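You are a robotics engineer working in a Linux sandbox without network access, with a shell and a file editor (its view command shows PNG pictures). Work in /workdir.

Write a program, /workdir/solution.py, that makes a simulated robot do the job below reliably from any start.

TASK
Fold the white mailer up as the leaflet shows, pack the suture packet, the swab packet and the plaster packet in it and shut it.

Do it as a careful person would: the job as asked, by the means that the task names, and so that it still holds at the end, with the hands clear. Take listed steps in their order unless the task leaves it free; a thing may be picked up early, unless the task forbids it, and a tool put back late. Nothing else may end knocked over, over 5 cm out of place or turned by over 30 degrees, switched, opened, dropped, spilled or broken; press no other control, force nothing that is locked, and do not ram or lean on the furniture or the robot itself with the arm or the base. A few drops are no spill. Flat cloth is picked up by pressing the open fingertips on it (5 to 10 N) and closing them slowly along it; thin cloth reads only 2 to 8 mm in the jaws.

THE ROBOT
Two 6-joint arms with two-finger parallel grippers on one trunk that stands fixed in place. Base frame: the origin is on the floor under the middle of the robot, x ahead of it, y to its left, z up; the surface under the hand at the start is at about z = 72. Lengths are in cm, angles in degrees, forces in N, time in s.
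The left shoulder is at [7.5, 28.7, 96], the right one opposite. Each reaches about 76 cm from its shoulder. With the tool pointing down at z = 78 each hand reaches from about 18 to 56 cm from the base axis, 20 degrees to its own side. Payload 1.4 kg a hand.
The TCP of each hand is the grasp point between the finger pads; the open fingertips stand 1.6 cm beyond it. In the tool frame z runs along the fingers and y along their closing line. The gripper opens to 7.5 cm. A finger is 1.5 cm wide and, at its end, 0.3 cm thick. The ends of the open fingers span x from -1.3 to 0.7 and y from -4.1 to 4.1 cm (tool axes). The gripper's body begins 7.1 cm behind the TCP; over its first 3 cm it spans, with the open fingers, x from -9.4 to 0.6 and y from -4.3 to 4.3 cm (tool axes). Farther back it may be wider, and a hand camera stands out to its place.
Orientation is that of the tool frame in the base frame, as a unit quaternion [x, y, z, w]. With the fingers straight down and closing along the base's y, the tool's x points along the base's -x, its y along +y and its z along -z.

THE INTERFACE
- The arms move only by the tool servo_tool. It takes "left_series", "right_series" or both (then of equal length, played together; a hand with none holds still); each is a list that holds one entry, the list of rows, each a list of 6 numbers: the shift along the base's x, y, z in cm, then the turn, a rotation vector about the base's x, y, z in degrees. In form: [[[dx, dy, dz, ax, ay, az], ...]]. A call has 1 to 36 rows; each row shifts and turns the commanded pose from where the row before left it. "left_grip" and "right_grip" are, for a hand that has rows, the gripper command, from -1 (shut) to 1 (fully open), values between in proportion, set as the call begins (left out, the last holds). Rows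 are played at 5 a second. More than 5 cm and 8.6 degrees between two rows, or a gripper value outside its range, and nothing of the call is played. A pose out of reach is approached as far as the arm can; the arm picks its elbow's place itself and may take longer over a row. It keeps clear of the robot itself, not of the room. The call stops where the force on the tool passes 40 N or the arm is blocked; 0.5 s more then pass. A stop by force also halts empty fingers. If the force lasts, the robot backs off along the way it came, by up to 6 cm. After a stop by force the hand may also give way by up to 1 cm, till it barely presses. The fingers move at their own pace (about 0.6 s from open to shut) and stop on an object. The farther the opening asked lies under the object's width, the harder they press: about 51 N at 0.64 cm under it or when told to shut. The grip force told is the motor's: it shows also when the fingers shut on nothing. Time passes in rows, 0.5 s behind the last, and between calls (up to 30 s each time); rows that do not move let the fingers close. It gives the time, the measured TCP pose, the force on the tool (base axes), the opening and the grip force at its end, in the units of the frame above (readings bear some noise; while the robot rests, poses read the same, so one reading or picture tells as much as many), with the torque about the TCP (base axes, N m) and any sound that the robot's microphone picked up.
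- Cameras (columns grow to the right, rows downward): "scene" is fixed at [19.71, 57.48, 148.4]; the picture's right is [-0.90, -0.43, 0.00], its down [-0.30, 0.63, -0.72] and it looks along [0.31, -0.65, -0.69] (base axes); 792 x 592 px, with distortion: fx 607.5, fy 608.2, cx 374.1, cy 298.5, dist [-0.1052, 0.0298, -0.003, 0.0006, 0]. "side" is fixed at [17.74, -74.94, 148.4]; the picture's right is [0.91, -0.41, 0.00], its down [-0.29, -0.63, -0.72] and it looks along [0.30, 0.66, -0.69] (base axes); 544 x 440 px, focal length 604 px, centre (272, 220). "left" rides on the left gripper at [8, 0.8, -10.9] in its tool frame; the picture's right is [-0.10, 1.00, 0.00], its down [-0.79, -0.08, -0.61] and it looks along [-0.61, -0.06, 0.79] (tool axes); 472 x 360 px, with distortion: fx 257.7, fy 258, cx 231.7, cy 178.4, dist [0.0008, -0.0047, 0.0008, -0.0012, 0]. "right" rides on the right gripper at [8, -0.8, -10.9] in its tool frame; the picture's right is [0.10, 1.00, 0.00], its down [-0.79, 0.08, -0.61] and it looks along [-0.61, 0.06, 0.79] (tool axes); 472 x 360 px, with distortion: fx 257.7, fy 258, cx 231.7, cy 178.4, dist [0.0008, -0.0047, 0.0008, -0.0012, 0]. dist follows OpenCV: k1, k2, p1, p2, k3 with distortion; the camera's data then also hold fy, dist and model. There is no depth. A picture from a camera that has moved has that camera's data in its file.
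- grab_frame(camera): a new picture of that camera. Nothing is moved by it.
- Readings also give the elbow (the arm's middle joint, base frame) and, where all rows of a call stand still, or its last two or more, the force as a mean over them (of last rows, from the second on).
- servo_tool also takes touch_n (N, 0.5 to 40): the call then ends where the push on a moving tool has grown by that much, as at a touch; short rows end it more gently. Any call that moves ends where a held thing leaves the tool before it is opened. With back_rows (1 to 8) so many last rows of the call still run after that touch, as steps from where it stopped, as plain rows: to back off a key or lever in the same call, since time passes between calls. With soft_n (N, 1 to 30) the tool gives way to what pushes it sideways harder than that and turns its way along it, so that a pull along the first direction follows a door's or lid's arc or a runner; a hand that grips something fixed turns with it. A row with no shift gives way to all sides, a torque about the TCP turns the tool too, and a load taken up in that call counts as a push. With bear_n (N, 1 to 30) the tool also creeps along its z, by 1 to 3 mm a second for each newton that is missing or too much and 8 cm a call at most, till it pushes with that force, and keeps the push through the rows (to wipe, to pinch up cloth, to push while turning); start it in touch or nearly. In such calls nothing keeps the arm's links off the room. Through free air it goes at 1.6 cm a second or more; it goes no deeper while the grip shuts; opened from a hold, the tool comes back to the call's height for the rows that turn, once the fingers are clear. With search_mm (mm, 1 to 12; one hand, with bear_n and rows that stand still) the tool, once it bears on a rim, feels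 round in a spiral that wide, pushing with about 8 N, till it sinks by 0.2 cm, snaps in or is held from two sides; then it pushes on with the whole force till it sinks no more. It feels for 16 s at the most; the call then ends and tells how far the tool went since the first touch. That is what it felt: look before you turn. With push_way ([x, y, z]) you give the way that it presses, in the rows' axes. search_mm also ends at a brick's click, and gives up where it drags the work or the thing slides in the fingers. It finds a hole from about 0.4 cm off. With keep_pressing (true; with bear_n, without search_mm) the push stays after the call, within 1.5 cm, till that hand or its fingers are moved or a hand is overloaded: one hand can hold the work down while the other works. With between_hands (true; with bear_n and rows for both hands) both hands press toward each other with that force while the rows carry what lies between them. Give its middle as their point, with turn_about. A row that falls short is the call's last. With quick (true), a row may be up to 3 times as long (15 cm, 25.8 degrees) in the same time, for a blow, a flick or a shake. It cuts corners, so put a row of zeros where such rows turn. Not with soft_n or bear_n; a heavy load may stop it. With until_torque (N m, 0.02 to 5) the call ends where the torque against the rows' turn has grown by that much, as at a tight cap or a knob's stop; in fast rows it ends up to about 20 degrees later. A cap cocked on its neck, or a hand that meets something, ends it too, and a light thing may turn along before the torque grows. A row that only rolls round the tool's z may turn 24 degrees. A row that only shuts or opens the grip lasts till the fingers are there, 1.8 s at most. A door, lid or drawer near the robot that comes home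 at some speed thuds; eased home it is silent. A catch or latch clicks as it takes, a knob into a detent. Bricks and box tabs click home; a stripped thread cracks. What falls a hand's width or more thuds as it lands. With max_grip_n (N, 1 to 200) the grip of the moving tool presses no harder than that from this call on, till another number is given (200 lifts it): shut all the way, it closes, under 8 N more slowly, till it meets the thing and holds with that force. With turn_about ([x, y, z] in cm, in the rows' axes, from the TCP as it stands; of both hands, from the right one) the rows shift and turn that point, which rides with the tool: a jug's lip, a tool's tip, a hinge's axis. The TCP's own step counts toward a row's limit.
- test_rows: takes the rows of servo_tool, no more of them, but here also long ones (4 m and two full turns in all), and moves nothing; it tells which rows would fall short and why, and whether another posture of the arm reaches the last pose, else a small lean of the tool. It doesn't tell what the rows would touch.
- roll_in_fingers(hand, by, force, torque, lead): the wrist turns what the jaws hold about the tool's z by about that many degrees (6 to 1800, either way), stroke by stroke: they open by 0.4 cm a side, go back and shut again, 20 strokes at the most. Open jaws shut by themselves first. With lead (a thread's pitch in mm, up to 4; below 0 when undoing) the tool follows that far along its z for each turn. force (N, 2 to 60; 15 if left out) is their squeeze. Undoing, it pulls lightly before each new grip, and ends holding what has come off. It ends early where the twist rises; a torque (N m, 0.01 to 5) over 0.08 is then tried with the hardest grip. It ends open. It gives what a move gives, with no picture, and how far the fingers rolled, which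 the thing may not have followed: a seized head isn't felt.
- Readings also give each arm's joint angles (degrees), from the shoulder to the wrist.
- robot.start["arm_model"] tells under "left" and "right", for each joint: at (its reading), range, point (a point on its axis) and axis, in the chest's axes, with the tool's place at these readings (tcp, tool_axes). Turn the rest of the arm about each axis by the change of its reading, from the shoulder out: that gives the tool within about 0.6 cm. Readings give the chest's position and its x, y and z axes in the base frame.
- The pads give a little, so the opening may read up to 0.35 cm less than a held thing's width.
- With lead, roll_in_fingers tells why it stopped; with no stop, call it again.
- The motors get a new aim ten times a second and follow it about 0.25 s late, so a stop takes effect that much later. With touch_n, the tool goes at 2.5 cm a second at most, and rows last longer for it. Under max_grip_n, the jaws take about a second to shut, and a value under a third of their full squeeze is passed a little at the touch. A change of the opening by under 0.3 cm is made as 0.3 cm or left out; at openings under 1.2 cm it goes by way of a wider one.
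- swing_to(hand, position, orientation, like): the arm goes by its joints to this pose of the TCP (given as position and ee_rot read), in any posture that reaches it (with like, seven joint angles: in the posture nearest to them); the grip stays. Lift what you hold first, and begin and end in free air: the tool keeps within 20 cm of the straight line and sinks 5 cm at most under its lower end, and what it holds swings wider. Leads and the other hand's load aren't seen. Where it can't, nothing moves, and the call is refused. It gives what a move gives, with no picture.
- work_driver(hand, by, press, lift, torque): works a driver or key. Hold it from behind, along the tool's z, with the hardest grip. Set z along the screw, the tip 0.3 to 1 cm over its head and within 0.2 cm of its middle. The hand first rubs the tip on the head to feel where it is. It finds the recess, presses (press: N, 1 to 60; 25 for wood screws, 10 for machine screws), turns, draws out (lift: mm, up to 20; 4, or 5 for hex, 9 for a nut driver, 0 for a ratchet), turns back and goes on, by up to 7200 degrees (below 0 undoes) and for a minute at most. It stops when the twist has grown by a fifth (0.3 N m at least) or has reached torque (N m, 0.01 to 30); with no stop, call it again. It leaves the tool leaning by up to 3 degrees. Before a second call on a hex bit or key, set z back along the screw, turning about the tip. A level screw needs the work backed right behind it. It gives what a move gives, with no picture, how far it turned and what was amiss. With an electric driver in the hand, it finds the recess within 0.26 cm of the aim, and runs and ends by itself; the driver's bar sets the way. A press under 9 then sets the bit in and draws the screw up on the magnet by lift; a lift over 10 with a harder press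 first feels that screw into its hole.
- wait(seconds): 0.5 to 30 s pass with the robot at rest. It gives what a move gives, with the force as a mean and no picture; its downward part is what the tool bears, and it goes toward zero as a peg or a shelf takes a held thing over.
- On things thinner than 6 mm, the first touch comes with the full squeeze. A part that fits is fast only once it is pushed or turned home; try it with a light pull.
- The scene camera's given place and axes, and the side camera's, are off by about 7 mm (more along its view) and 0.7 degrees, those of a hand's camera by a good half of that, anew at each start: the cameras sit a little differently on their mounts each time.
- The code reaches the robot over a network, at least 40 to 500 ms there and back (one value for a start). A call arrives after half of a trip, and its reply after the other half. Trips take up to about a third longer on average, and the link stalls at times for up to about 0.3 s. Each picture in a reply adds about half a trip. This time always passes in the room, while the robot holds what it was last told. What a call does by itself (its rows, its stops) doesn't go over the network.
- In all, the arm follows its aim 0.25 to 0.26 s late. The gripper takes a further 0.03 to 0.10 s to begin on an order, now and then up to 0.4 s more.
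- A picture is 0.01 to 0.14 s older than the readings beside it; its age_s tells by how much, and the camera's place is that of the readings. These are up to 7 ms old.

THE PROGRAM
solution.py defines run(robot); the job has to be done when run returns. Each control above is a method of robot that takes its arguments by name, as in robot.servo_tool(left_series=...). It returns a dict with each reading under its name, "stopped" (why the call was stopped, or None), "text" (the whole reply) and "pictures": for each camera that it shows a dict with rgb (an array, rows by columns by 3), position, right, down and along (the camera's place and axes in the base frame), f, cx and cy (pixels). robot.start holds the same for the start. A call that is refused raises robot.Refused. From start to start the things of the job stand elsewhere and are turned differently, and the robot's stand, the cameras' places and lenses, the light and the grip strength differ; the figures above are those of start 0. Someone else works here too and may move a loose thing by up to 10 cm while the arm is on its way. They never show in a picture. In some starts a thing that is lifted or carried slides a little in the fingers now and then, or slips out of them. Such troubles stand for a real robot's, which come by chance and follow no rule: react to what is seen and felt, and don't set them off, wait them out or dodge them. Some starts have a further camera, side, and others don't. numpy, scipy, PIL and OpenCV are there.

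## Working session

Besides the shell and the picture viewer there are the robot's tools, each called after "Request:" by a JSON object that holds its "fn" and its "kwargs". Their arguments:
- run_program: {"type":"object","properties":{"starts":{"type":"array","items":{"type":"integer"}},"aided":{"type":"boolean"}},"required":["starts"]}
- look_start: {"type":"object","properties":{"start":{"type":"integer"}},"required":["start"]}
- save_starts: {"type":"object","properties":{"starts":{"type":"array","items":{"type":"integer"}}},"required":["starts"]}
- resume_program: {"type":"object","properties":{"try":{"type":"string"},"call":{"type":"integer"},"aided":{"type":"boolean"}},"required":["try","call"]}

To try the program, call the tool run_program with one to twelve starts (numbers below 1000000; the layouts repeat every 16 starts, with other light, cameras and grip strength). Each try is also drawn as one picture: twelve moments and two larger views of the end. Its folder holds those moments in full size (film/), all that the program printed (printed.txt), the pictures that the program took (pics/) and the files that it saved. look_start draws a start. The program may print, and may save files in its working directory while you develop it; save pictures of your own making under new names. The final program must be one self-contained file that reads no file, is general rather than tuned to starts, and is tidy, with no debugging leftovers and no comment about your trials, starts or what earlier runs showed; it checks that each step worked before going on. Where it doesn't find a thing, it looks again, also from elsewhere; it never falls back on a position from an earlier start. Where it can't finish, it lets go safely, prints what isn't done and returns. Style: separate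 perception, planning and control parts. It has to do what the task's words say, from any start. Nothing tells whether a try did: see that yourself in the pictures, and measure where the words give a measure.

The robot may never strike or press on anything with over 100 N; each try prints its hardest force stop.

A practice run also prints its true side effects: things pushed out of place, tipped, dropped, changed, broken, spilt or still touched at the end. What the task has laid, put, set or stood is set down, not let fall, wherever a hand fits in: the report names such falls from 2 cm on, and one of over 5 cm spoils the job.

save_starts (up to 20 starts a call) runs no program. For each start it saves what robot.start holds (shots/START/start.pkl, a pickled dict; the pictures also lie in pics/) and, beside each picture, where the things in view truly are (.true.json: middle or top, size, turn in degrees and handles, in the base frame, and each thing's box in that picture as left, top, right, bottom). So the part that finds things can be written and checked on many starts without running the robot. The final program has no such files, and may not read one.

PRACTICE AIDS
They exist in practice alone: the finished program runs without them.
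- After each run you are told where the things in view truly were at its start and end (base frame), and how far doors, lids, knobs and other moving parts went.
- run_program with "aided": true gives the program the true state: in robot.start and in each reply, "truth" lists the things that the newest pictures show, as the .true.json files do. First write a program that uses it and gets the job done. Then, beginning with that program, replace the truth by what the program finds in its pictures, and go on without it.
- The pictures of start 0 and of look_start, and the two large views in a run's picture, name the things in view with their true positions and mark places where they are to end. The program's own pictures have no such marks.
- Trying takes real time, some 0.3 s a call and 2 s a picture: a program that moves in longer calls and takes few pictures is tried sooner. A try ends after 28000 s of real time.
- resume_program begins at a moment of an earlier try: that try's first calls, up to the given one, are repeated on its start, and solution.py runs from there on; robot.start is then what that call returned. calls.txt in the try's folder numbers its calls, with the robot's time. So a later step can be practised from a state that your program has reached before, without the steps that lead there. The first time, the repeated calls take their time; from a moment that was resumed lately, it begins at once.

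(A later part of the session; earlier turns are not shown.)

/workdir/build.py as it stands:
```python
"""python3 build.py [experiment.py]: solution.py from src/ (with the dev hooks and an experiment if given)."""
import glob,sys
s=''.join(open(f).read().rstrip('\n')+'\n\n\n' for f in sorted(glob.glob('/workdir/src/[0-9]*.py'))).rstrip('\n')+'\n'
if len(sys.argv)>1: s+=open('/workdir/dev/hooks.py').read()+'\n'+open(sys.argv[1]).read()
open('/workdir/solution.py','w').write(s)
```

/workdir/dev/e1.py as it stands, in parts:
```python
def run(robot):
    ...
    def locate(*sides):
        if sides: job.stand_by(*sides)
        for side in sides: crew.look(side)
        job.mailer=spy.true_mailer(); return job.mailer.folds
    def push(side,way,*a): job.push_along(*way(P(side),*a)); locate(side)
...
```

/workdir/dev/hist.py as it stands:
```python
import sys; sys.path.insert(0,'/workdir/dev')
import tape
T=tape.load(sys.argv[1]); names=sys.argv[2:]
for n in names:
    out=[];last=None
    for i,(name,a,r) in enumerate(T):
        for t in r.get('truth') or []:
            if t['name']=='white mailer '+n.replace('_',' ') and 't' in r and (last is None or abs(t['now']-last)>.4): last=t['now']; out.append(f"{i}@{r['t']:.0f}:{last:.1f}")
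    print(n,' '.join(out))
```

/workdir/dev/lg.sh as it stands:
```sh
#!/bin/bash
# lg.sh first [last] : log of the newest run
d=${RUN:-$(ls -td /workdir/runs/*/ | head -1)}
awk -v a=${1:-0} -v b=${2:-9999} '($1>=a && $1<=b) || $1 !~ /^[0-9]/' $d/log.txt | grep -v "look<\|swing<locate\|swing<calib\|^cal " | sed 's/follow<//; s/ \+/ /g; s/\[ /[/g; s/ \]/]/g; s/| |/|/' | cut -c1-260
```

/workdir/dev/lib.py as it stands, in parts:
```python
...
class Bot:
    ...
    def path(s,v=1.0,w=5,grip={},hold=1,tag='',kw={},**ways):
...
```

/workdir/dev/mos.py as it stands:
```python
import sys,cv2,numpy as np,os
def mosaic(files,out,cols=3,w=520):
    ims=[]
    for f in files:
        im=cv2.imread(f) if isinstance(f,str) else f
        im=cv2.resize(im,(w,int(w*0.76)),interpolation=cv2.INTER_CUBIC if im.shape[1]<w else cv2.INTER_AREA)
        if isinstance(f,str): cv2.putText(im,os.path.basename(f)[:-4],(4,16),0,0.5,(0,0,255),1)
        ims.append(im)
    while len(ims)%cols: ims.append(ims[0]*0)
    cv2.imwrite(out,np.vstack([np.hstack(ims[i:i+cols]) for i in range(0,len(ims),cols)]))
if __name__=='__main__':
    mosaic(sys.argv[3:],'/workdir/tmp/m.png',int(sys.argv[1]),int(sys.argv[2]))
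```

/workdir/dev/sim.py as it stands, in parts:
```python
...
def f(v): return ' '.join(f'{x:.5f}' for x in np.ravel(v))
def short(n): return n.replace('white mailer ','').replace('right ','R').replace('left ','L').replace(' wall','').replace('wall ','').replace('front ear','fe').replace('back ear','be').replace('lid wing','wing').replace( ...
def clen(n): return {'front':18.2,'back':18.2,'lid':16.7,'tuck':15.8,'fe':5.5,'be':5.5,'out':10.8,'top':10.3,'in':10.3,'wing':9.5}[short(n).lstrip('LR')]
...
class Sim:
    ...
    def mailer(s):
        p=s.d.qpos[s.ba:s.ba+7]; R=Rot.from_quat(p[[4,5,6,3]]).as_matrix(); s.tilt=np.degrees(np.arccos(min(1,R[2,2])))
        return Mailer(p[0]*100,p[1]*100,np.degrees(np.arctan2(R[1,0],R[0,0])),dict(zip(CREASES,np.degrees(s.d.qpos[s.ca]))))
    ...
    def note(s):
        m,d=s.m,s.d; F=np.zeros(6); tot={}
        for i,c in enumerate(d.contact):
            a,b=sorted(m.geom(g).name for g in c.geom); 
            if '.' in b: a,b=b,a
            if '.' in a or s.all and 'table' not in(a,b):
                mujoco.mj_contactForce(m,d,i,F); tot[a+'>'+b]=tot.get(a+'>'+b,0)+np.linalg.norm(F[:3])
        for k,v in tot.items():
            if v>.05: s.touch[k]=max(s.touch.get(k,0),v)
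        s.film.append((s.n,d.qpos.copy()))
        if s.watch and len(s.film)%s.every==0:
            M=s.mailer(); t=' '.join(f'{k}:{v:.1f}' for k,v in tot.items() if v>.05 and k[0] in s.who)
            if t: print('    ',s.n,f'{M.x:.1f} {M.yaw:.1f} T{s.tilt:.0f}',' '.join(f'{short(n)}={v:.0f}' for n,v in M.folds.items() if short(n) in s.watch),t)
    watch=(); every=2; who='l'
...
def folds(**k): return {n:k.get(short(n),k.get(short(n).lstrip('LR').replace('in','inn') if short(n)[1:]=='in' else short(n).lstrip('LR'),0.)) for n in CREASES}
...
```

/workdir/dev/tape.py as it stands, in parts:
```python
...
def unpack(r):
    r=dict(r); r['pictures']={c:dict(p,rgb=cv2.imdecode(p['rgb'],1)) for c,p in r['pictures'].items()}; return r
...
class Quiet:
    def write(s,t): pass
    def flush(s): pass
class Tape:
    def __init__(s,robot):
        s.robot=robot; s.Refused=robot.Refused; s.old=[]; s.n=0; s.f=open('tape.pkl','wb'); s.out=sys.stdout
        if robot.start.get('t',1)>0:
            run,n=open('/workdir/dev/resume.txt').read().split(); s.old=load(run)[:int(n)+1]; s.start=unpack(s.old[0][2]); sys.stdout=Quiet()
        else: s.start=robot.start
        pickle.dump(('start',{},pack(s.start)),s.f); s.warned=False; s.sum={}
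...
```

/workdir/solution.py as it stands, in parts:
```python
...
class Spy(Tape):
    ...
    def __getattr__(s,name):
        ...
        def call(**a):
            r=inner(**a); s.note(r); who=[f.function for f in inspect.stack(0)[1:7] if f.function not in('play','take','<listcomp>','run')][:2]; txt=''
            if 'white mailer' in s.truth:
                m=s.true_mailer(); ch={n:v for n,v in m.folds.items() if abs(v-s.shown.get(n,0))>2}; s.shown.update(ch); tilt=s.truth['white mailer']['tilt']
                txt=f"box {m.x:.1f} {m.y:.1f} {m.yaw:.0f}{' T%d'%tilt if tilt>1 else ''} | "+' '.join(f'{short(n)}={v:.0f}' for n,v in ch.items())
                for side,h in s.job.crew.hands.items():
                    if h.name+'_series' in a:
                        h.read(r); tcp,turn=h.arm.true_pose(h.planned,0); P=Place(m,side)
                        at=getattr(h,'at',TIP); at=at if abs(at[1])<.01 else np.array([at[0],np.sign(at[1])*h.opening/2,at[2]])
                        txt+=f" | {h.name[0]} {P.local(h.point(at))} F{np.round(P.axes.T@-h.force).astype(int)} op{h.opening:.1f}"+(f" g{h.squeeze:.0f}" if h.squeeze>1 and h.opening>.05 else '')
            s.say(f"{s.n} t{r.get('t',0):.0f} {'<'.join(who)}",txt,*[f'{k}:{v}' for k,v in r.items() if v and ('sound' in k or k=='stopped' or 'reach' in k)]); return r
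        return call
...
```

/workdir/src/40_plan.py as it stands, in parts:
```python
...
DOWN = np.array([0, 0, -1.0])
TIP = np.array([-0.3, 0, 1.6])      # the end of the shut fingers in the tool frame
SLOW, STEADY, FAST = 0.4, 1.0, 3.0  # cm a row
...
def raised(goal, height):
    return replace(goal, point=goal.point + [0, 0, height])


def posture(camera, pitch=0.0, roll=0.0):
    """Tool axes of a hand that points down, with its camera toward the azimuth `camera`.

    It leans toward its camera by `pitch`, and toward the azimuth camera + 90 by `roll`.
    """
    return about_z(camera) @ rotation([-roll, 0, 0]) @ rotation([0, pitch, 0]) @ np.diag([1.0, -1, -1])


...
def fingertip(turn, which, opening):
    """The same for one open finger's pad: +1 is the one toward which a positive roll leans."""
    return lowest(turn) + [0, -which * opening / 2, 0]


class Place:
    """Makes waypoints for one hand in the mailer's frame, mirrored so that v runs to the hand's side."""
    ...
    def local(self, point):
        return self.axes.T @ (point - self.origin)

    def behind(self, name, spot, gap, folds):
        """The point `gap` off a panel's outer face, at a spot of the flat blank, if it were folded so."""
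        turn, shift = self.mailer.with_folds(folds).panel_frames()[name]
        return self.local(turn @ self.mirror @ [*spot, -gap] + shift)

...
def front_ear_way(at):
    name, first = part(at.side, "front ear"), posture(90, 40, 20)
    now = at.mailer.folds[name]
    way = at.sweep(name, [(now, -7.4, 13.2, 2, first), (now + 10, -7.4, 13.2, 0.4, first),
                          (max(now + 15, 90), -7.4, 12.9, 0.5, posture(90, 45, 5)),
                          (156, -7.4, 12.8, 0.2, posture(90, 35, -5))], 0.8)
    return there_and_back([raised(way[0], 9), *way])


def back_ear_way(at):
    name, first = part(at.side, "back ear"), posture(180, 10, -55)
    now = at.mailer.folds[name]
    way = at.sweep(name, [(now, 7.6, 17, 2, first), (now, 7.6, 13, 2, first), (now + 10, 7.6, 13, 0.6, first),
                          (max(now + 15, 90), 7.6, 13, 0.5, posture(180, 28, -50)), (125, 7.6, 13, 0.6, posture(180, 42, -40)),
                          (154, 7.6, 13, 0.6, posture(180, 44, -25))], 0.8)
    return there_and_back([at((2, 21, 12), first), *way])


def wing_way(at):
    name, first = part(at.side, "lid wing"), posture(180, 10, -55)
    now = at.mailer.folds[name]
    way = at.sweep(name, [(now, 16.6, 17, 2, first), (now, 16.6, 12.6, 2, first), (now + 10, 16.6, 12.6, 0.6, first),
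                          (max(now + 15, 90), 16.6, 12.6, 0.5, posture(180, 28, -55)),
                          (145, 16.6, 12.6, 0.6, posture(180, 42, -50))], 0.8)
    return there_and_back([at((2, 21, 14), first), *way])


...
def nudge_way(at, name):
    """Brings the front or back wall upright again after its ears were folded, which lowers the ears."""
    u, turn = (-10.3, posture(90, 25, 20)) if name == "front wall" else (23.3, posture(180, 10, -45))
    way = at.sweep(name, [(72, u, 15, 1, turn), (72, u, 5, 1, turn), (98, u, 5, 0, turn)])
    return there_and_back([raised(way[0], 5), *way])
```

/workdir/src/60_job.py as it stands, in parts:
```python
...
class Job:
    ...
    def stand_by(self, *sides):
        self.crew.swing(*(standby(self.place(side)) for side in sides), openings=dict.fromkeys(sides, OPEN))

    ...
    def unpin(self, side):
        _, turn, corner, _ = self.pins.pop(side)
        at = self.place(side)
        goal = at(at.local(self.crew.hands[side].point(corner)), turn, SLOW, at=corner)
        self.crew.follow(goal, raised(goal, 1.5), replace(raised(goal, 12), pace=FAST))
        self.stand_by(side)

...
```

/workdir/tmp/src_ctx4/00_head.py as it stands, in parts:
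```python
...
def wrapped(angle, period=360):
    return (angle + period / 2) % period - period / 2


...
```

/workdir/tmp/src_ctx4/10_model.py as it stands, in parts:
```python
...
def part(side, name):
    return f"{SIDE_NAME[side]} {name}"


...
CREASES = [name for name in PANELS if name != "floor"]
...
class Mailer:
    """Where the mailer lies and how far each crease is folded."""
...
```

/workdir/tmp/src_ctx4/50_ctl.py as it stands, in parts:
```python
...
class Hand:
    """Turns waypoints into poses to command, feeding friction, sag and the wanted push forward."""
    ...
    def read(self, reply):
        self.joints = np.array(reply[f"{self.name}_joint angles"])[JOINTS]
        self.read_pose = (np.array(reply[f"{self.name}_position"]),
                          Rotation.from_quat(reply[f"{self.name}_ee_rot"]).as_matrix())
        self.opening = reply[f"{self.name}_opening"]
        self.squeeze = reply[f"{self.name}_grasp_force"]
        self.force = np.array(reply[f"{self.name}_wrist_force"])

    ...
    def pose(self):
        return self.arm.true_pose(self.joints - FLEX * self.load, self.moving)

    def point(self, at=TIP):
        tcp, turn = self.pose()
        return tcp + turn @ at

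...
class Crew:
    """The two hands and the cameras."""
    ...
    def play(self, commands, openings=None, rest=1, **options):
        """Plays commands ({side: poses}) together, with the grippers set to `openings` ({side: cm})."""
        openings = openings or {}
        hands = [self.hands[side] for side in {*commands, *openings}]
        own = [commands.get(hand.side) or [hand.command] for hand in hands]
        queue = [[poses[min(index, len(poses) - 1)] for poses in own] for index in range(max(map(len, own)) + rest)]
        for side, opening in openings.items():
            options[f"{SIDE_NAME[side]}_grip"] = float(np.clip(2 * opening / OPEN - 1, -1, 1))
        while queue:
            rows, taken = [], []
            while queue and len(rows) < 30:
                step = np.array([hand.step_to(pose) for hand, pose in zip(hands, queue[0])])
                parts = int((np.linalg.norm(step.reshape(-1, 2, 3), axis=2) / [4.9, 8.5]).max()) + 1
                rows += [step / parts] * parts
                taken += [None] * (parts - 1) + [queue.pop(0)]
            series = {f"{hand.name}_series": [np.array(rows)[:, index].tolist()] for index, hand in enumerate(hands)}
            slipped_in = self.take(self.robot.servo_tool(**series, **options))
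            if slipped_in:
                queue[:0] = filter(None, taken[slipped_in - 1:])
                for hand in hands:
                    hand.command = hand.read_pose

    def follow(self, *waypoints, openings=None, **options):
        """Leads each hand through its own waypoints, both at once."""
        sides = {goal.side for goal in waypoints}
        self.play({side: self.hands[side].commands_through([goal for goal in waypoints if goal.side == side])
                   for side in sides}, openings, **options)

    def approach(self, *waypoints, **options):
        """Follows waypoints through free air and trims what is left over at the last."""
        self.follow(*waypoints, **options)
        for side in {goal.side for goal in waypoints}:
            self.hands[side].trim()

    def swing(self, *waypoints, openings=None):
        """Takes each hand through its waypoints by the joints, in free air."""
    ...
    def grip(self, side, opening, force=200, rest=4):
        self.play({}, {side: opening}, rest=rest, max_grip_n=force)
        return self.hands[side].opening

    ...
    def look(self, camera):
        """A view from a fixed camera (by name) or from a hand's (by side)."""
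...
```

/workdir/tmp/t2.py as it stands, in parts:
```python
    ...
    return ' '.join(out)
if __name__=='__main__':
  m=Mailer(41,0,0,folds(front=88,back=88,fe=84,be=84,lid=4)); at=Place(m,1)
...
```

View /workdir/tmp/m.png

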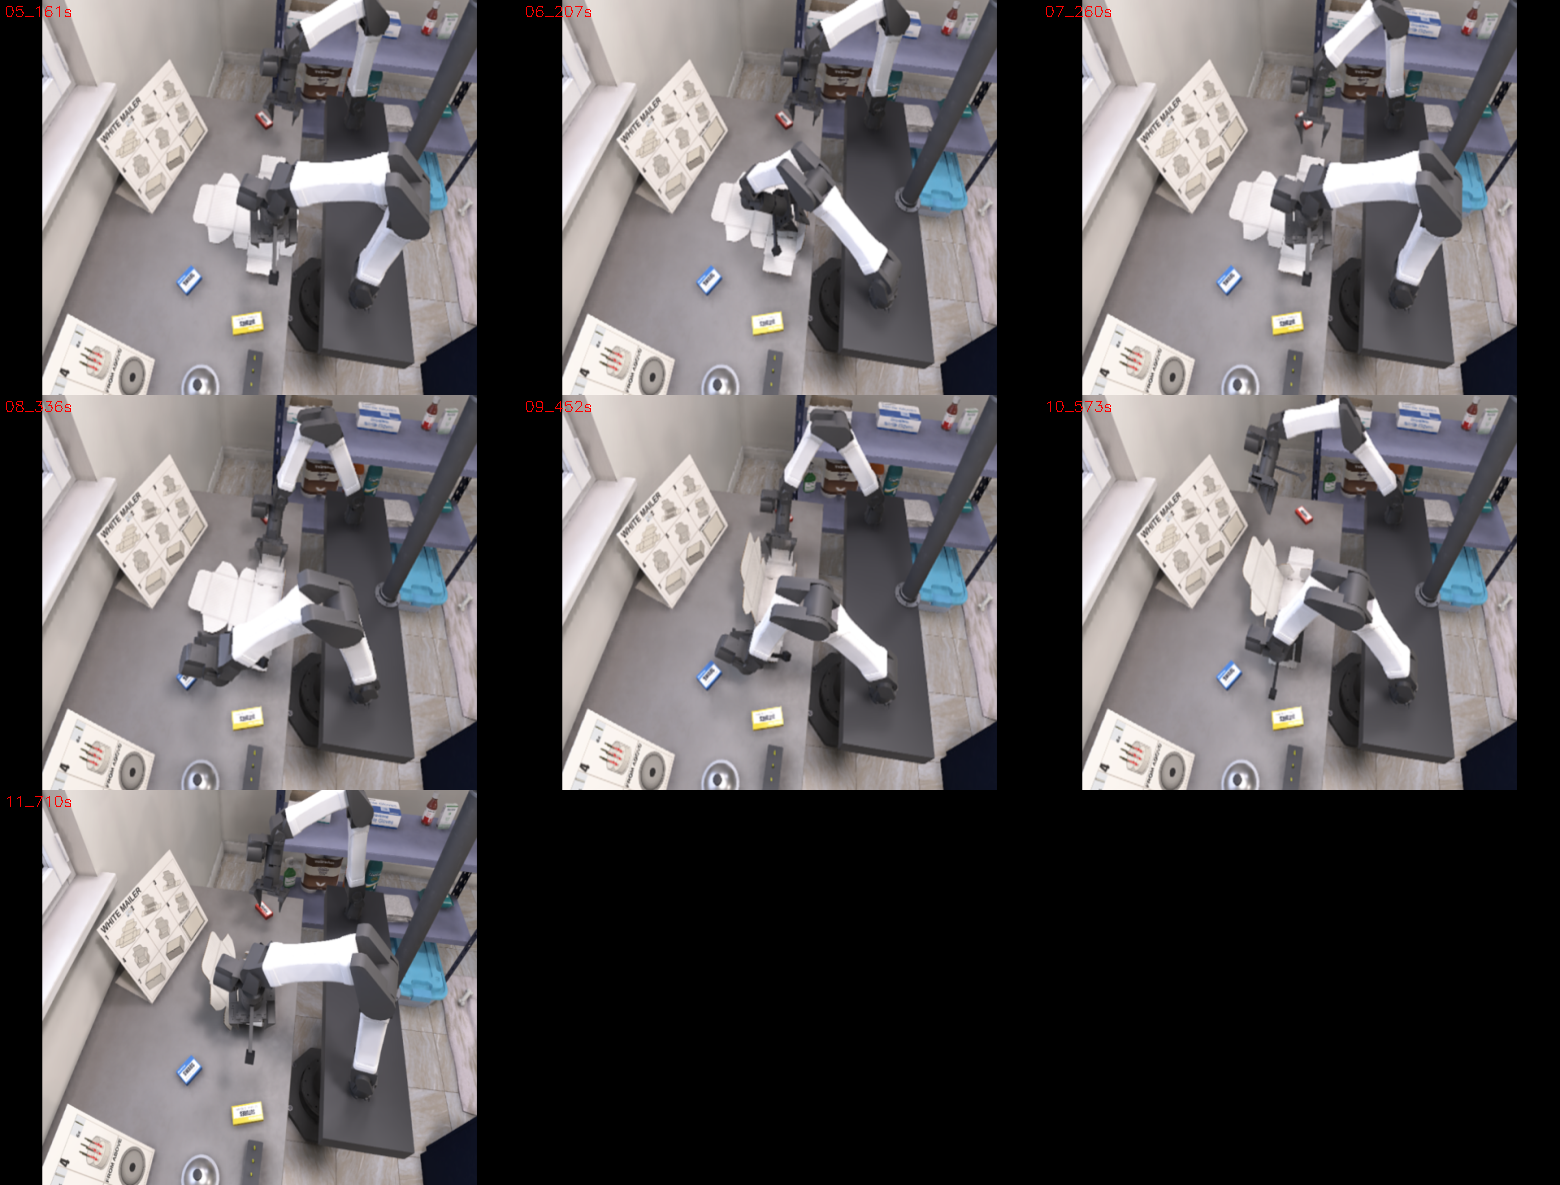

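```bash
cd /workdir && dev/lg.sh 242 256; python3 dev/hist.py 035_start3 back_wall front_wall | cut -c1-700; tail -12 runs/035_start3/calls.txt | cut -c1-200
```

```text
242 t676 side_wall box 41.4 -0.3 -1 | Rout=61 Rtop=5 Rin=26 | r [-1. 13.2 7.5] F[0 -2 3] op0.0
243 t677 side_wall box 41.4 -0.3 -1 | Rout=65 | r [-0.9 12.7 7.8] F[1 -2 2] op3.5
244 t678 side_wall box 41.4 -0.3 -1 | Rfe=83 Rout=72 | r [-0.9 11.7 8.2] F[1 -2 2] op7.0
245 t682 side_wall box 41.4 -0.3 -1 | Rfe=122 Rbe=107 Rout=99 Rtop=31 Rin=50 | r [-1.1 4.5 7.2] F[4 -4 -3] op7.0
246 t683 side_wall box 41.4 -0.3 -1 | Rfe=111 Rbe=105 Rout=97 Rtop=43 Rin=60 | r [-1. 4.5 5.7] F[4 -3 -2] op5.8
247 t686 side_wall box 41.4 -0.3 -1 | Rfe=101 Rbe=97 Rout=94 Rtop=29 Rin=94 | r [-0.2 6.9 4.4] F[2 -3 -4] op4.9 g1
248 t687 side_wall box 41.4 -0.3 -1 | Rfe=90 Rbe=90 Rout=89 Rtop=35 Rin=106 | r [-0.3 7.8 3.5] F[0 1 -8] op3.7 g7
249 t689 side_wall box 41.4 -0.3 -1 | Rin=110 | r [-0.2 7.9 3.4] F[0 2 -8] op3.5 g10
250 t690 side_wall box 41.4 -0.3 -1 | Rin=112 | r [-0.2 8. 3.4] F[1 1 -4] op3.2 g18
251 t692 side_wall box 41.4 -0.3 0 | r [-0.3 8.1 3.4] F[4 -1 -22] op3.0 g18
252 t693 side_wall box 41.4 -0.3 0 | r [-0.3 8.1 3.4] F[1 1 -1] op3.0 g18
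253 t695 grip<side_wall box 41.4 -0.3 -1 | front=69 | r [-0.2 8. 3.4] F[-1 1 1] op3.4 g5
254 t699 side_wall box 41.4 -0.3 -1 | Rfe=80 Rout=52 Rtop=20 Rin=66 | r [-1.1 13.9 13.] F[-2 3 0] op3.6
255 t702 swing<stand_by box 41.4 -0.3 -1 | Rbe=80 | r [-2.5 21.1 17.9] F[1 0 3] op7.5
256 t706 unpin box 41.4 -0.3 -1 | Lin=65 | l [-0.9 3.5 12.5] F[2 -1 2] op0.0
back_wall 2@6:-0.0 120@317:0.9 121@320:42.2 122@322:10.0 130@350:73.0 131@356:123.4 132@360:142.7 134@372:77.9 145@396:76.5 146@398:75.5 147@400:75.0 165@459:71.9 168@473:59.7 189@535:61.3 221@627:58.1 249@689:58.8 250@690:59.3 251@692:59.7
front_wall 2@6:-0.0 66@175:0.5 67@179:12.5 77@203:12.9 78@207:65.4 79@208:29.8 88@230:31.4 89@232:49.5 90@234:66.2 91@236:82.1 92@237:98.6 93@239:113.9 94@241:128.4 95@243:135.5 97@246:138.6 100@249:116.2 101@251:87.9 102@252:80.7 110@287:128.4 111@290:136.8 112@297:81.0 145@396:80.6 146@398:79.6 157@427:73.3 168@473:74.5 180@501:78.9 181@504:74.0 196@560:92.5 198@568:81.3 218@621:73.9 221@627:72.3 222@628:71.3 226@635:71.7 228@638:72.2 245@682:70.3 246@683:69.6
249 688.6 s servo_tool
250 690.1 s servo_tool
251 691.9 s servo_tool
252 693.3 s servo_tool
253 695.1 s servo_tool
254 698.7 s servo_tool
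255 702.3 s servo_tool
256 705.5 s servo_tool
257 707.9 s servo_tool
258 709.3 s servo_tool
259 709.6 s grab_frame
260 710.0 s grab_frame
```

```bash
cd /workdir && dev/lg.sh 155 168; dev/lg.sh 186 204
```

```text
155 t417 swing<push_along box 41.3 -0.2 0 | l [-7.9 13.2 10.8] F[-4 0 1] op0.0
156 t424 push_along box 41.3 -0.2 0 | Lfe=98 | l [-1.6 8.7 2.9] F[3 -2 -2] op0.0
157 t427 push_along box 41.3 -0.2 0 | front=73 Lfe=144 | l [-3.3 5.5 2.7] F[2 -2 -1] op0.0
158 t434 push_along box 41.3 -0.2 0 | Lfe=77 | l [-7.4 12.9 11.1] F[0 1 2] op0.0
159 t435 push_along box 41.3 -0.2 0 | l [-7.8 13.1 10.9] F[1 0 2] op0.0
160 t439 swing<stand_by box 41.3 -0.2 0 | l [-3.1 20.9 17.9] F[4 0 1] op7.5
161 t440 swing<stand_by box 41.3 -0.2 0 | l [-3. 21. 17.9] F[0 1 0] op7.5
163 t445 swing<push_along box 41.3 -0.2 0 | l [2.3 21. 12.] F[3 0 -1] op0.0
164 t452 push_along box 41.3 -0.3 0 | Lbe=30 | l [4.7 13.1 2.7] F[-3 -1 3] op0.0
165 t459 push_along box 41.3 -0.2 0 | back=72 Lbe=26 | l [3.8 5.7 3.1] F[-1 -1 2] op0.0
166 t466 push_along box 41.4 -0.2 0 | Lfe=61 Lbe=-4 | l [5.9 18.2 5.3] F[-4 0 3] op0.0
167 t468 push_along box 41.4 -0.2 0 | l [1.7 20.9 12.] F[-4 -1 1] op0.0
168 t473 swing<stand_by box 41.4 -0.2 0 | back=60 | l [-3.3 20.9 18.2] F[-4 0 0] op7.5
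187 t521 swing<push_along box 41.4 0.0 -1 | r [2.1 21. 12.] F[4 1 -1] op0.0
188 t528 push_along box 41.4 0.0 -1 | Rbe=22 | r [5.5 13. 2.8] F[-4 -1 3] op0.0
189 t535 push_along box 41.4 0.0 -1 | Rbe=150 | r [4.7 5.6 3.6] F[3 -2 -1] op0.0
190 t542 push_along box 41.4 0.0 -1 | Rbe=80 | r [6.5 18. 4.6] F[-3 1 2] op0.0
191 t545 push_along box 41.4 0.0 -1 | r [2. 20.8 12.] F[-4 0 2] op0.0
192 t550 swing<stand_by box 41.4 0.0 -1 | r [-2.9 20.8 18.2] F[-4 1 -1] op7.5
193 t551 swing<stand_by box 41.4 0.0 -1 | r [-2.9 21. 18.1] F[-3 -1 -2] op7.5
195 t554 swing<push_along box 41.4 0.0 -1 | r [-8.1 15.1 9.4] F[-3 0 1] op0.0
196 t560 push_along box 41.4 0.0 -1 | front=92 | r [-5.5 4.7 4.7] F[4 -2 -1] op0.0
197 t565 push_along box 41.4 0.0 -1 | r [-7.7 14.8 9.6] F[1 1 2] op0.0
198 t568 swing<stand_by box 41.4 0.0 -1 | front=81 | r [-2.9 20.9 17.8] F[4 -1 1] op7.5
199 t569 swing<stand_by box 41.4 0.0 -1 | r [-3. 20.9 17.8] F[2 0 2] op7.5
201 t573 swing<push_along box 41.4 0.0 -1 | r [12.1 15.1 21.8] F[8 0 2] op0.0
202 t580 push_along box 41.4 0.0 -1 | r [3. 5. 17.8] F[-5 1 0] op0.0
203 t582 push_along box 41.4 0.0 -1 | r [3.1 4.9 17.8] F[-5 0 0] op0.0
204 t587 push_along box 41.4 0.0 -1 | r [12.1 15. 21.4] F[2 0 3] op0.0
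```

View /workdir/runs/035_start3/film/11_710s.png

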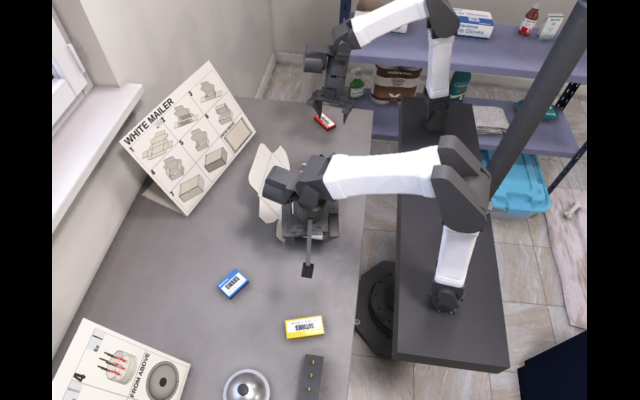

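```bash
cd /workdir && cp dev/hooks.py dev/hooks_old.py && cp -r src tmp/src_ctx5 && cat > dev/ck.py <<'E'
"""checkpoints: pickles whose classes are looked up by name in a given namespace"""
import pickle,types
def dump(obj,f,ns,spy=None):
    class P(pickle.Pickler):
        def persistent_id(s,o):
            if spy is not None and o is spy: return 'spy'
            if isinstance(o,(type,types.FunctionType)) and ns.get(o.__name__) is o and o.__module__==ns.get('__name__'): return o.__name__
    P(f,4).dump(obj); f.flush()
def load(f,ns,spy=None):
    class U(pickle.Unpickler):
        def persistent_load(s,n): return spy if n=='spy' else ns[n]
    return U(f).load()
def load_all(path,ns):
    out=[]
    with open(path,'rb') as f:
        while True:
            try: out.append(load(f,ns))
            except EOFError: return out
E
cat > dev/hooks.py <<'E'

# ---------------------------------------------------------------- development hooks
import sys,os,inspect,copy; sys.path.insert(0,'/workdir/dev')
import ck
np.set_printoptions(precision=1,suppress=True,linewidth=200)
def short(n): return n.replace('white mailer ','').replace('right ','R').replace('left ','L').replace(' wall','').replace('wall ','').replace('front ear','fe').replace('back ear','be').replace('lid wing','wing').replace(' flap','').replace('outer','out').replace('inner','in')
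_rtj=Hand.command_for
def _spy_rtj(self,q,at=TIP,push=np.zeros(3)): self.at=at; return _rtj(self,q,at,push)
Hand.command_for=_spy_rtj
_look=Crew.look
def _spy_look(self,camera):
    v=_look(self,camera); s=self.robot
    if isinstance(s,Spy):
        w=copy.copy(v); w.rgb=cv2.imencode('.png',np.ascontiguousarray(v.rgb))[1]; w.grey=w.blocked=None
        ck.dump((s.n,camera,w,s.true_mailer() if s.truth else None,s.job.mailer,{k:t for k,t in s.truth.items() if 'packet' in k}),s.views,globals())
    return v
Crew.look=_spy_look
class Spy:
    def __init__(s,robot):
        s.robot=robot; s.Refused=robot.Refused; s.start=robot.start; s.n=0; s.log=open('log.txt','w'); s.views=open('views.pkl','wb'); s.truth={}; s.shown={}; s.job=None
        s.resumed=robot.start.get('t',1)>0; s.note(s.start)
        if s.resumed:
            run,n=open('/workdir/dev/resume.txt').read().split(); s.n=int(n)
            s.old,s.truth,s.start,s.extra=ck.load(open(f'/workdir/runs/{run}/ck_{n}.pkl','rb'),globals(),s)
    def mark(s,label='',extra=None):
        ck.dump((s.job,s.truth,dict(s.start,pictures={}),extra),open(f'ck_{s.n}.pkl','wb'),globals(),s); s.say(s.n,'MARK',label)
    def note(s,r):
        for t in r.get('truth') or []: s.truth[t['name']]=t
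    def true_mailer(s):
        m=s.truth['white mailer']; f=dict(s.job.mailer.folds) if s.job.mailer else dict.fromkeys(CREASES,0.)
        f.update({n:s.truth['white mailer '+n]['now'] for n in CREASES if 'white mailer '+n in s.truth})
        return Mailer(*m['centre'][:2],wrapped(m['yaw']+90),f)
    def say(s,*a): print(*a,file=s.log,flush=True)
    def __getattr__(s,name):
        def call(**a):
            s.n+=1; r=getattr(s.robot,name)(**a); s.note(r); who=[f.function for f in inspect.stack(0)[1:7] if f.function not in('play','take','<listcomp>','run','_spy_look')][:2]; txt=''
            if 'white mailer' in s.truth:
                m=s.true_mailer(); ch={n:v for n,v in m.folds.items() if abs(v-s.shown.get(n,0))>2}; s.shown.update(ch); tilt=s.truth['white mailer']['tilt']
                txt=f"box {m.x:.1f} {m.y:.1f} {m.yaw:.0f}{' T%d'%tilt if tilt>1 else ''} | "+' '.join(f'{short(n)}={v:.0f}' for n,v in ch.items())
            else: m=s.job.mailer
            for side,h in s.job.crew.hands.items():
                if h.name+'_series' in a and m:
                    h.read(r); P=Place(m,side)
                    at=getattr(h,'at',TIP); at=at if abs(at[1])<.01 else np.array([at[0],np.sign(at[1])*h.opening/2,at[2]])
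                    txt+=f" | {h.name[0]} {P.local(h.point(at))} F{np.round(P.axes.T@-h.force).astype(int)} op{h.opening:.1f}"+(f" g{h.squeeze:.0f}" if h.squeeze>1 and h.opening>.05 else '')
            s.say(f"{s.n} t{r.get('t',0):.0f} {'<'.join(who)}",txt,*[f'{k}:{v}' for k,v in r.items() if v and ('sound' in k or k=='stopped' or 'reach' in k)]); return r
        return call
def dev_job(robot):
    spy=Spy(robot); job=spy.job=Job(spy)
    if spy.resumed:
        crew=job.crew; job.__dict__.update(spy.old.__dict__); crew.__dict__.update(job.crew.__dict__); job.crew=crew
    return spy,job
E
cat > tmp/mkck.py <<'E'
import sys,os,glob; sys.path.insert(0,'/workdir/dev'); os.chdir('/workdir/tmp')
import tape,ck
T=tape.load('035_start3')
class Fake:
    class Refused(Exception): pass
    start=tape.unpack(T[0][2]); i=0
    def __getattr__(s,name):
        def call(**a):
            s.i+=1; assert T[s.i][0]==name,(s.i,name); return tape.unpack(T[s.i][2])
        return call
src=''.join(open(f).read()+'\n' for f in sorted(glob.glob('/workdir/src/[0-9]*.py')))+open('/workdir/dev/hooks.py').read()+open('/workdir/dev/e1.py').read().replace("job.mailer=spy.true_mailer(); return","job.mailer=spy.true_mailer(); spy.mark(); return")
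ns={'__name__':'sol'}; exec(src,ns); ns['run'](Fake())
os.system('mv ck_*.pkl views.pkl /workdir/runs/035_start3/; ls /workdir/runs/035_start3 | tr "\n" " "')
E
python3 tmp/mkck.py; grep -n "MARK" tmp/log.txt | wc -l
```

```text
calls.txt ck_0.pkl ck_105.pkl ck_108.pkl ck_116.pkl ck_127.pkl ck_137.pkl ck_142.pkl ck_151.pkl ck_154.pkl ck_162.pkl ck_170.pkl ck_175.pkl ck_178.pkl ck_186.pkl ck_194.pkl ck_200.pkl ck_207.pkl ck_212.pkl ck_215.pkl ck_236.pkl ck_239.pkl ck_260.pkl ck_40.pkl ck_51.pkl ck_62.pkl ck_73.pkl ck_84.pkl film film.png log.txt pics printed.txt solution.py tape.pkl views.pkl 28
```

```bash
cd /workdir && cat > dev/e3.py <<'E'
def run(robot):
    spy,job=dev_job(robot); crew=job.crew; P=job.place; side=-1; pitch=28; u=-1.5
    at,hand=P(side),crew.hands[side]
    outer, top, inner = (part(side, name) for name in ("outer wall", "wall top", "inner wall"))
    now, bent = job.mailer.folds[outer], job.mailer.folds[top] + job.mailer.folds[inner]
    def pushing(rise, bend, lever, gap, lean, opening=0):
        turn = posture(180, pitch, -lean)
        point = at.behind(inner, (u, 16.3 + lever), gap, {outer: rise, top: bend / 3, inner: 2 * bend / 3})
        return at(np.maximum(point, [-np.inf, -np.inf, 0.9]), turn, at=fingertip(turn, 1, opening))
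    def astride(v, z, force=0,pace=.7,lean=0): return at((u, v, z), posture(180, pitch,-lean), pace, force * DOWN)
    try:
        first = pushing(now, bent, 8.5, 2.2, 55)
        crew.swing(raised(first, 6), openings={side: 0})
        crew.approach(raised(first, 1.5))
        crew.follow(first, pushing(now, bent, 5, 1.5, 55), pushing(now + 8, bent + 10, 4, 0.6, 55),
                    pushing(max(now + 15, 35), bent + 5, 2, 0.5, 52), pushing(max(now + 20, 65), bent, 1, 0.3, 42))
        crew.follow(pushing(68, bent, 1, 0.3, 36, 3.5), openings={side: 3.5})
        crew.follow(pushing(75, bent, 1, 0.3, 30, 7), openings={side: 7})
        crew.follow(pushing(92, bent, 1, 0.1, 28, 7), pushing(92, bent + 15, 3, 0.1, 25, 7), pushing(92, 60, 4.3, 0.1, 22, 7),
                    pushing(92, 78, 4.5, 0.1, 18, 7), pushing(90, 95, 4.5, 0, 12, 7))
        crew.follow(pushing(88, 118, 4.5, 0, 6, 5.8), openings={side: 5.8})
        crew.follow(astride(7.5, 3.2), openings={side: 5}, max_grip_n=12)
        crew.follow(astride(8.1, 3.5), openings={side: 3.5})
        crew.follow(astride(8.4, 4.5), openings={side: 2.8},max_grip_n=6)
        spy.mark('jam')
        spy.say('-- shallow')
        crew.follow(astride(8.6, 5.4), openings={side: 2.0},max_grip_n=6)
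        crew.look(1)
        crew.follow(astride(8.7, 5.4), openings={side: 0},max_grip_n=20,rest=5)
        for f in (10,20,28): crew.follow(astride(8.8, 5.2,f),rest=2)
        crew.look(1)
        for z in (4.5,3.5,2.5): crew.follow(astride(8.9, z,22),rest=2)
        crew.look(1)
        spy.say('-- hard')
        crew.follow(astride(8.9, 2.5,10),openings={side:0},max_grip_n=200,rest=6)
        crew.follow(astride(8.9, 2.2,22),rest=3)
        crew.look(1); crew.look('scene')
        crew.follow(astride(8.9, 2.5,0),rest=3)
        spy.mark('hard')
    except Trouble as e: print('TROUBLE',e)
E
python3 build.py dev/e3.py; echo "035_start3 239" > dev/resume.txt
```

```text
(no output)
```

Request:
{"fn": "resume_program", "kwargs": {"try": "runs/035_start3", "call": 239, "aided": true}}

```text
start 3: the program ran to its end; ended at 703 s after 20 calls; force stops 1, the hardest at 41 N; side effects: kit box is still touched; kit box right side is still touched; kit box right inner is still touched; picture: runs/036_start3/film.png
truly, at the start (base frame, cm): white mailer middle [35.3, 5.6, 72.1], turned -92.0 degrees; suture packet middle [37.5, 37.2, 72.8], turned 17.0 degrees; white mailer inside top [35.7, 5.6, 72.3], turned -92.0 degrees; swab packet middle [58.9, 28.5, 72.8], turned -123.0 degrees; plaster packet middle [42.7, -40.2, 72.8], turned -45.0 degrees; suture hank middle [33.8, 58.1, 75.7], turned -90.0 degrees; suture hank middle [33.8, 55.1, 75.7], turned -90.0 degrees; suture hank middle [33.8, 61.1, 75.7], turned -90.0 degrees; suture hank middle [33.8, 52.1, 75.7], turned -90.0 degrees; suture hank middle [33.8, 49.1, 75.7], turned -90.0 degrees; suture hank middle [33.8, 46.1, 75.7], turned -90.0 degrees; hank block middle [33.8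, 53.5, 73.4], turned -90.0 degrees; white mailer right front ear middle [26.6, -5.5, 72.1], turned to -0.0 degrees (shut 90.0, open 0.0); domed lid middle [48.3, 55.0, 75.5], turned -90.0 degrees; white mailer right outer wall middle [34.9, -6.9, 72.1], turned to -0.0 degrees (shut 90.0, open 0.0); white mailer right wall top middle [34.8, -10.4, 72.1], turned to 0.0 degrees (shut 90.0, open 0.0)
truly, at the end (base frame, cm): white mailer middle [41.4, -0.3, 72.1], turned -91.0 degrees; suture packet middle [37.5, 37.2, 72.8], turned 17.0 degrees; white mailer inside top [41.8, -0.3, 72.3], turned -91.0 degrees; swab packet middle [58.9, 28.5, 72.8], turned -123.0 degrees; plaster packet middle [42.7, -40.2, 72.8], turned -45.0 degrees; white mailer right wall top middle [41.3, -9.5, 78.7], turned to 35.9 degrees (shut 90.0, open 0.0); white mailer right inner wall middle [41.4, -7.6, 76.4], turned to 111.9 degrees (shut 90.0, open 0.0); white mailer right front ear middle [37.1, -9.2, 75.8], turned to 89.9 degrees (shut 90.0, open 0.0); white mailer right outer wall middle [41.3, -9.6, 75.3], turned to 89.6 degrees (shut 90.0, open 0.0); white mailer left front ear middle [37.2, 9.3, 75.8], turned to 77.2 degrees (shut 90.0, open 0.0); white mailer front wall middle [34.9, -0.2, 75.1], turned to 69.2 degrees (shut 90.0, open 0.0); white mailer right back ear middle [46.2, -9.3, 75.9], turned to 89.9 degrees (shut 90.0, open 0.0); white mailer left outer wall middle [41.5, 11.1, 74.6], turned to 50.5 degrees (shut 90.0, open 0.0); white mailer left inner wall middle [41.5, 11.0, 79.8], turned to 67.0 degrees (shut 90.0, open 0.0); white mailer back wall middle [48.4, -0.4, 74.9], turned to 60.4 degrees (shut 90.0, open 0.0); white mailer left wall top middle [41.6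, 13.2, 77.3], turned to 19.3 degrees (shut 90.0, open 0.0)
truly, parts that move: white mailer right front ear turns from 90 (shut) to 0 (open) degrees: -0 at the start, -4 to 148.4 on the way, 89.9 at the end; white mailer right outer wall turns from 90 (shut) to 0 (open) degrees: -0 at the start, -2.8 to 99.2 on the way, 89.6 at the end; white mailer right wall top turns from 90 (shut) to 0 (open) degrees: 0 at the start, -5.4 to 45.5 on the way, 35.9 at the end; white mailer right inner wall turns from 90 (shut) to 0 (open) degrees: 6.6 at the start, 4.4 to 115 on the way, 111.9 at the end; white mailer right back ear turns from 90 (shut) to 0 (open) degrees: 0 at the start, -11.7 to 149.6 on the way, 89.9 at the end; white mailer right lid wing turns from 90 (shut) to 0 (open) degrees: 0 at the start, 0 to 0 on the way, 0 at the end; white mailer left inner wall turns from 90 (shut) to 0 (open) degrees: 22.1 at the start, 5.5 to 115.2 on the way, 67 at the end; white mailer left front ear turns from 90 (shut) to 0 (open) degrees: -0.6 at the start, -4 to 144 on the way, 77.2 at the end
TROUBLE stopped in row 3 (right hand): the force on the tool passed its limit at 41 N (the readings are from after the stop); the commanded pose is now the measured one
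```

```bash
cd /workdir; dev/lg.sh 246 270; ls runs/036_start3/pics | tail -3
```

```text
246 t684 <module> box 41.4 -0.3 -1 | front=70 Rfe=112 Rtop=46 Rin=57 | r [-1. 4.5 5.8] F[4 -4 -4] op5.8
247 t686 <module> box 41.4 -0.3 -1 | Rfe=104 Rbe=100 Rout=95 Rtop=27 Rin=93 | r [-0.1 6.8 4.6] F[3 -3 -5] op4.9 g2
248 t687 <module> box 41.4 -0.3 -1 | Rfe=89 Rbe=89 Rout=89 Rtop=35 Rin=102 | r [-0.3 7.8 4.] F[-3 3 0] op3.9 g2
249 t689 <module> box 41.4 -0.3 -1 | Rtop=32 Rin=107 | r [-0.5 8.1 4.6] F[-3 2 2] op3.0 g4
249 MARK jam
-- shallow
250 t690 <module> box 41.4 -0.3 -1 | r [-0.8 8.4 5.2] F[-3 2 3] op2.5 g5
252 t693 <module> box 41.4 -0.3 -1 | Rin=114 | r [-0.9 8.5 5.2] F[-5 3 3] op2.1 g16
253 t694 <module> box 41.4 -0.3 -1 | r [-0.8 8.6 5.3] F[-2 0 -9] op2.0 g18
254 t696 <module> box 41.4 -0.3 -1 | r [-1. 8.9 5.2] F[0 0 -21] op2.0 g17
255 t697 <module> box 41.4 -0.3 -1 | r [-1.2 9.2 4.7] F[0 0 -27] op2.0 g16
257 t699 <module> box 41.4 -0.3 -1 | back=60 Rtop=34 | r [-1.2 9.1 4.7] F[5 -2 -30] op2.0 g16
258 t701 <module> box 41.4 -0.3 -1 | r [-1.1 9. 4.7] F[6 -5 -36] op2.0 g20
259 t703 <module> box 41.4 -0.3 -1 | Rin=112 | r [-0.5 8.5 5.4] F[1 -2 -5] op2.0 g21 stopped:stopped in row 3 (right hand): the force on the tool passed its limit at 41 N (the readings are from after the stop); the commanded pose is now the measured one
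299_left.png
304_left.json
304_left.png
```

```bash
cd /workdir && ls runs/036_start3/pics | grep png | tail -4; python3 dev/mos.py 2 700 runs/036_start3/pics/299_left.png runs/036_start3/pics/304_left.png
```

```text
299_left.png
304_left.png
```

View /workdir/tmp/m.png

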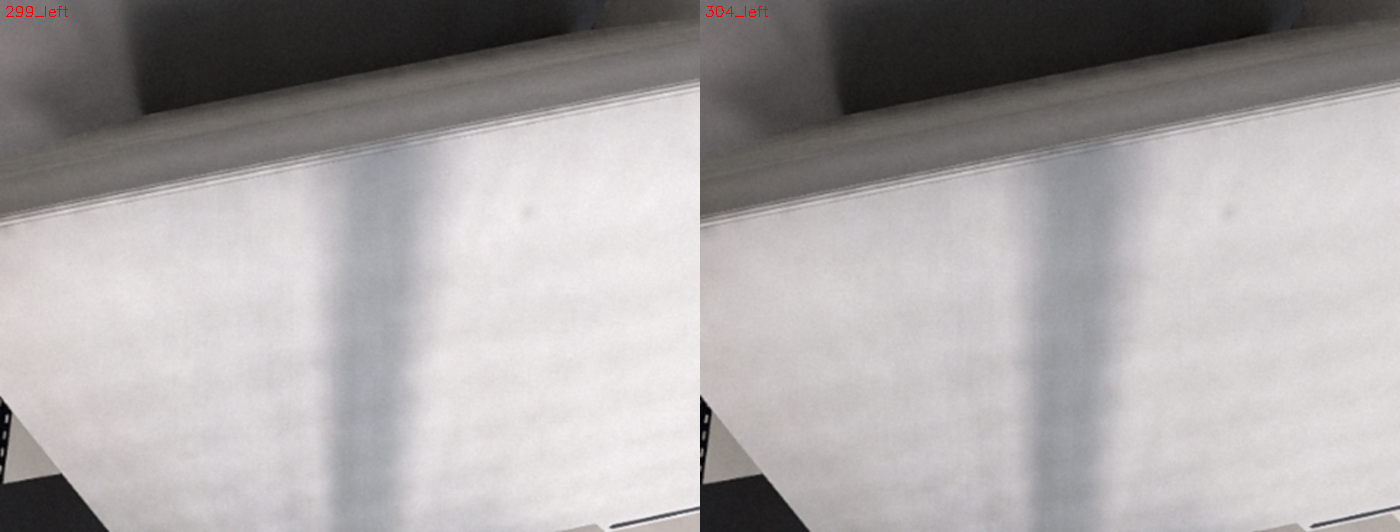

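```bash
cd /workdir && python3 - <<'E'
s=open('dev/e3.py').read()
i=s.index("        spy.mark('jam')")
s=s[:i]+'''        crew.follow(astride(8.5, 3.0), openings={side: 2.8},max_grip_n=6)
        job.unpin(1); job.mailer=spy.true_mailer()
        def squeeze(g=20,f=12):
            crew.follow(astride(8.8, 2.8), openings={side: 0},max_grip_n=g,rest=5)
            crew.follow(astride(8.9, 2.5,f),rest=2); crew.follow(astride(8.9, 2.6,0),rest=1)
        for name in('front wall','back wall','front wall','back wall'):
            spy.say('--',name)
            crew.grip(side,0,5)
            there,back=nudge_way(P(1),name)
            crew.swing(there[0],openings={1:0}); crew.follow(*there,rest=4); squeeze(); crew.follow(*back); job.stand_by(1); crew.look(1); squeeze()
        squeeze(200,20)
        spy.mark('nudged')
        crew.grip(side, 3.5); crew.follow(astride(9, 9), replace(astride(14, 13), pace=FAST)); job.stand_by(side); crew.look(1); crew.look(-1); spy.mark('end')
    except Trouble as e: print('TROUBLE',e)
'''
open('dev/e3.py','w').write(s)
E
python3 build.py dev/e3.py
```

```text
(no output)
```

Request:
{"fn": "resume_program", "kwargs": {"try": "runs/035_start3", "call": 239, "aided": true}}

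```text
start 3: the program ran to its end; ended at 693 s after 13 calls; force stops 0; side effects: kit box right side is still touched; kit box right inner is still touched; picture: runs/037_start3/film.png
truly, at the start (base frame, cm): white mailer middle [35.3, 5.6, 72.1], turned -92.0 degrees; suture packet middle [37.5, 37.2, 72.8], turned 17.0 degrees; white mailer inside top [35.7, 5.6, 72.3], turned -92.0 degrees; swab packet middle [58.9, 28.5, 72.8], turned -123.0 degrees; plaster packet middle [42.7, -40.2, 72.8], turned -45.0 degrees; suture hank middle [33.8, 58.1, 75.7], turned -90.0 degrees; suture hank middle [33.8, 55.1, 75.7], turned -90.0 degrees; suture hank middle [33.8, 61.1, 75.7], turned -90.0 degrees; suture hank middle [33.8, 52.1, 75.7], turned -90.0 degrees; suture hank middle [33.8, 49.1, 75.7], turned -90.0 degrees; suture hank middle [33.8, 46.1, 75.7], turned -90.0 degrees; hank block middle [33.8, 53.5, 73.4], turned -90.0 degrees; white mailer right front ear middle [26.6, -5.5, 72.1], turned to -0.0 degrees (shut 90.0, open 0.0); domed lid middle [48.3, 55.0, 75.5], turned -90.0 degrees; white mailer right outer wall middle [34.9, -6.9, 72.1], turned to -0.0 degrees (shut 90.0, open 0.0); white mailer right wall top middle [34.8, -10.4, 72.1], turned to 0.0 degrees (shut 90.0, open 0.0)
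truly, at the end (base frame, cm): white mailer middle [41.4, -0.3, 72.1], turned -90.0 degrees; suture packet middle [37.5, 37.2, 72.8], turned 17.0 degrees; white mailer inside top [41.8, -0.3, 72.3], turned -90.0 degrees; swab packet middle [58.9, 28.5, 72.8], turned -123.0 degrees; plaster packet middle [42.7, -40.2, 72.8], turned -45.0 degrees; white mailer right wall top middle [41.4, -9.5, 78.7], turned to 34.2 degrees (shut 90.0, open 0.0); white mailer right inner wall middle [41.4, -7.5, 76.5], turned to 110.3 degrees (shut 90.0, open 0.0); white mailer right outer wall middle [41.4, -9.6, 75.3], turned to 89.7 degrees (shut 90.0, open 0.0); white mailer right front ear middle [37.1, -9.2, 75.8], turned to 90.1 degrees (shut 90.0, open 0.0); white mailer back wall middle [48.5, -0.3, 74.9], turned to 59.4 degrees (shut 90.0, open 0.0); white mailer right back ear middle [46.2, -9.3, 76.0], turned to 90.1 degrees (shut 90.0, open 0.0); white mailer lid middle [52.7, -0.4, 82.1], turned to 0.7 degrees (shut 90.0, open 0.0); white mailer front wall middle [34.9, -0.2, 75.1], turned to 69.0 degrees (shut 90.0, open 0.0); white mailer left inner wall middle [41.5, 11.0, 79.8], turned to 67.0 degrees (shut 90.0, open 0.0); white mailer left outer wall middle [41.5, 11.1, 74.6], turned to 50.5 degrees (shut 90.0, open 0.0); white mailer left back ear middle [48.7, 11.0, 74.6], turned to -6.1 degrees (shut 90.0, open 0.0)
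truly, parts that move: white mailer right front ear turns from 90 (shut) to 0 (open) degrees: -0 at the start, -0 to 122.5 on the way, 90.1 at the end; white mailer right outer wall turns from 90 (shut) to 0 (open) degrees: -0 at the start, -0 to 99 on the way, 89.7 at the end; white mailer right wall top turns from 90 (shut) to 0 (open) degrees: 0 at the start, -1.3 to 45.4 on the way, 34.2 at the end; white mailer left front ear turns from 90 (shut) to 0 (open) degrees: 77.2 at the start, 77.2 to 77.2 on the way, 77.2 at the end; white mailer front wall turns from 90 (shut) to 0 (open) degrees: 72.3 at the start, 69 to 72.3 on the way, 69 at the end; white mailer left outer wall turns from 90 (shut) to 0 (open) degrees: 50.5 at the start, 50.5 to 50.5 on the way, 50.5 at the end; white mailer left inner wall turns from 90 (shut) to 0 (open) degrees: 67 at the start, 67 to 67 on the way, 67 at the end; white mailer back wall turns from 90 (shut) to 0 (open) degrees: 58 at the start, 58 to 59.4 on the way, 59.4 at the end
TROUBLE a hand fell short of its pose
```

```bash
cd /workdir; dev/lg.sh 249 330 | grep -v stand_by | cut -d' ' -f1,8- | cut -c1-150
```

```text
249 | Rtop=33 Rin=107 | r [-0.6 8.1 4.6] F[-3 1 0] op3.0 g4
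250 | Rin=110 | r [-0.5 8.2 4.6] F[2 0 -4] op2.8 g6 stopped:stopped in row 4 (right hand): the held thing left the tool; the commanded pose is now the
251 | r [-0.7 8.2 4.5] F[3 0 -13] op2.7 g5
252 | l [3.4 -0.2 4.] F[0 1 2] op0.0 left hand out of reach, approached as far as the arm can:row 3 (row 3: the arm would meet the other arm; short by
```

```bash
cd /workdir && python3 - <<'E'
s=open('src/50_ctl.py').read()
old=s[s.index("            if slipped_in:\n"):s.index("    def follow(")]
new='''            if slipped_in:
                queue[:0] = filter(None, taken[slipped_in - 1:])
                resting = {side: [hand.command] for side, hand in self.hands.items() if hand not in hands}
                for hand in self.hands.values():    # a stop takes both hands' commands back to where they are
                    hand.command = hand.read_pose
                if resting:
                    self.play(resting, rest=0)

'''
open('src/50_ctl.py','w').write(s.replace(old,new))
E
python3 build.py dev/e3.py
```

```text
(no output)
```

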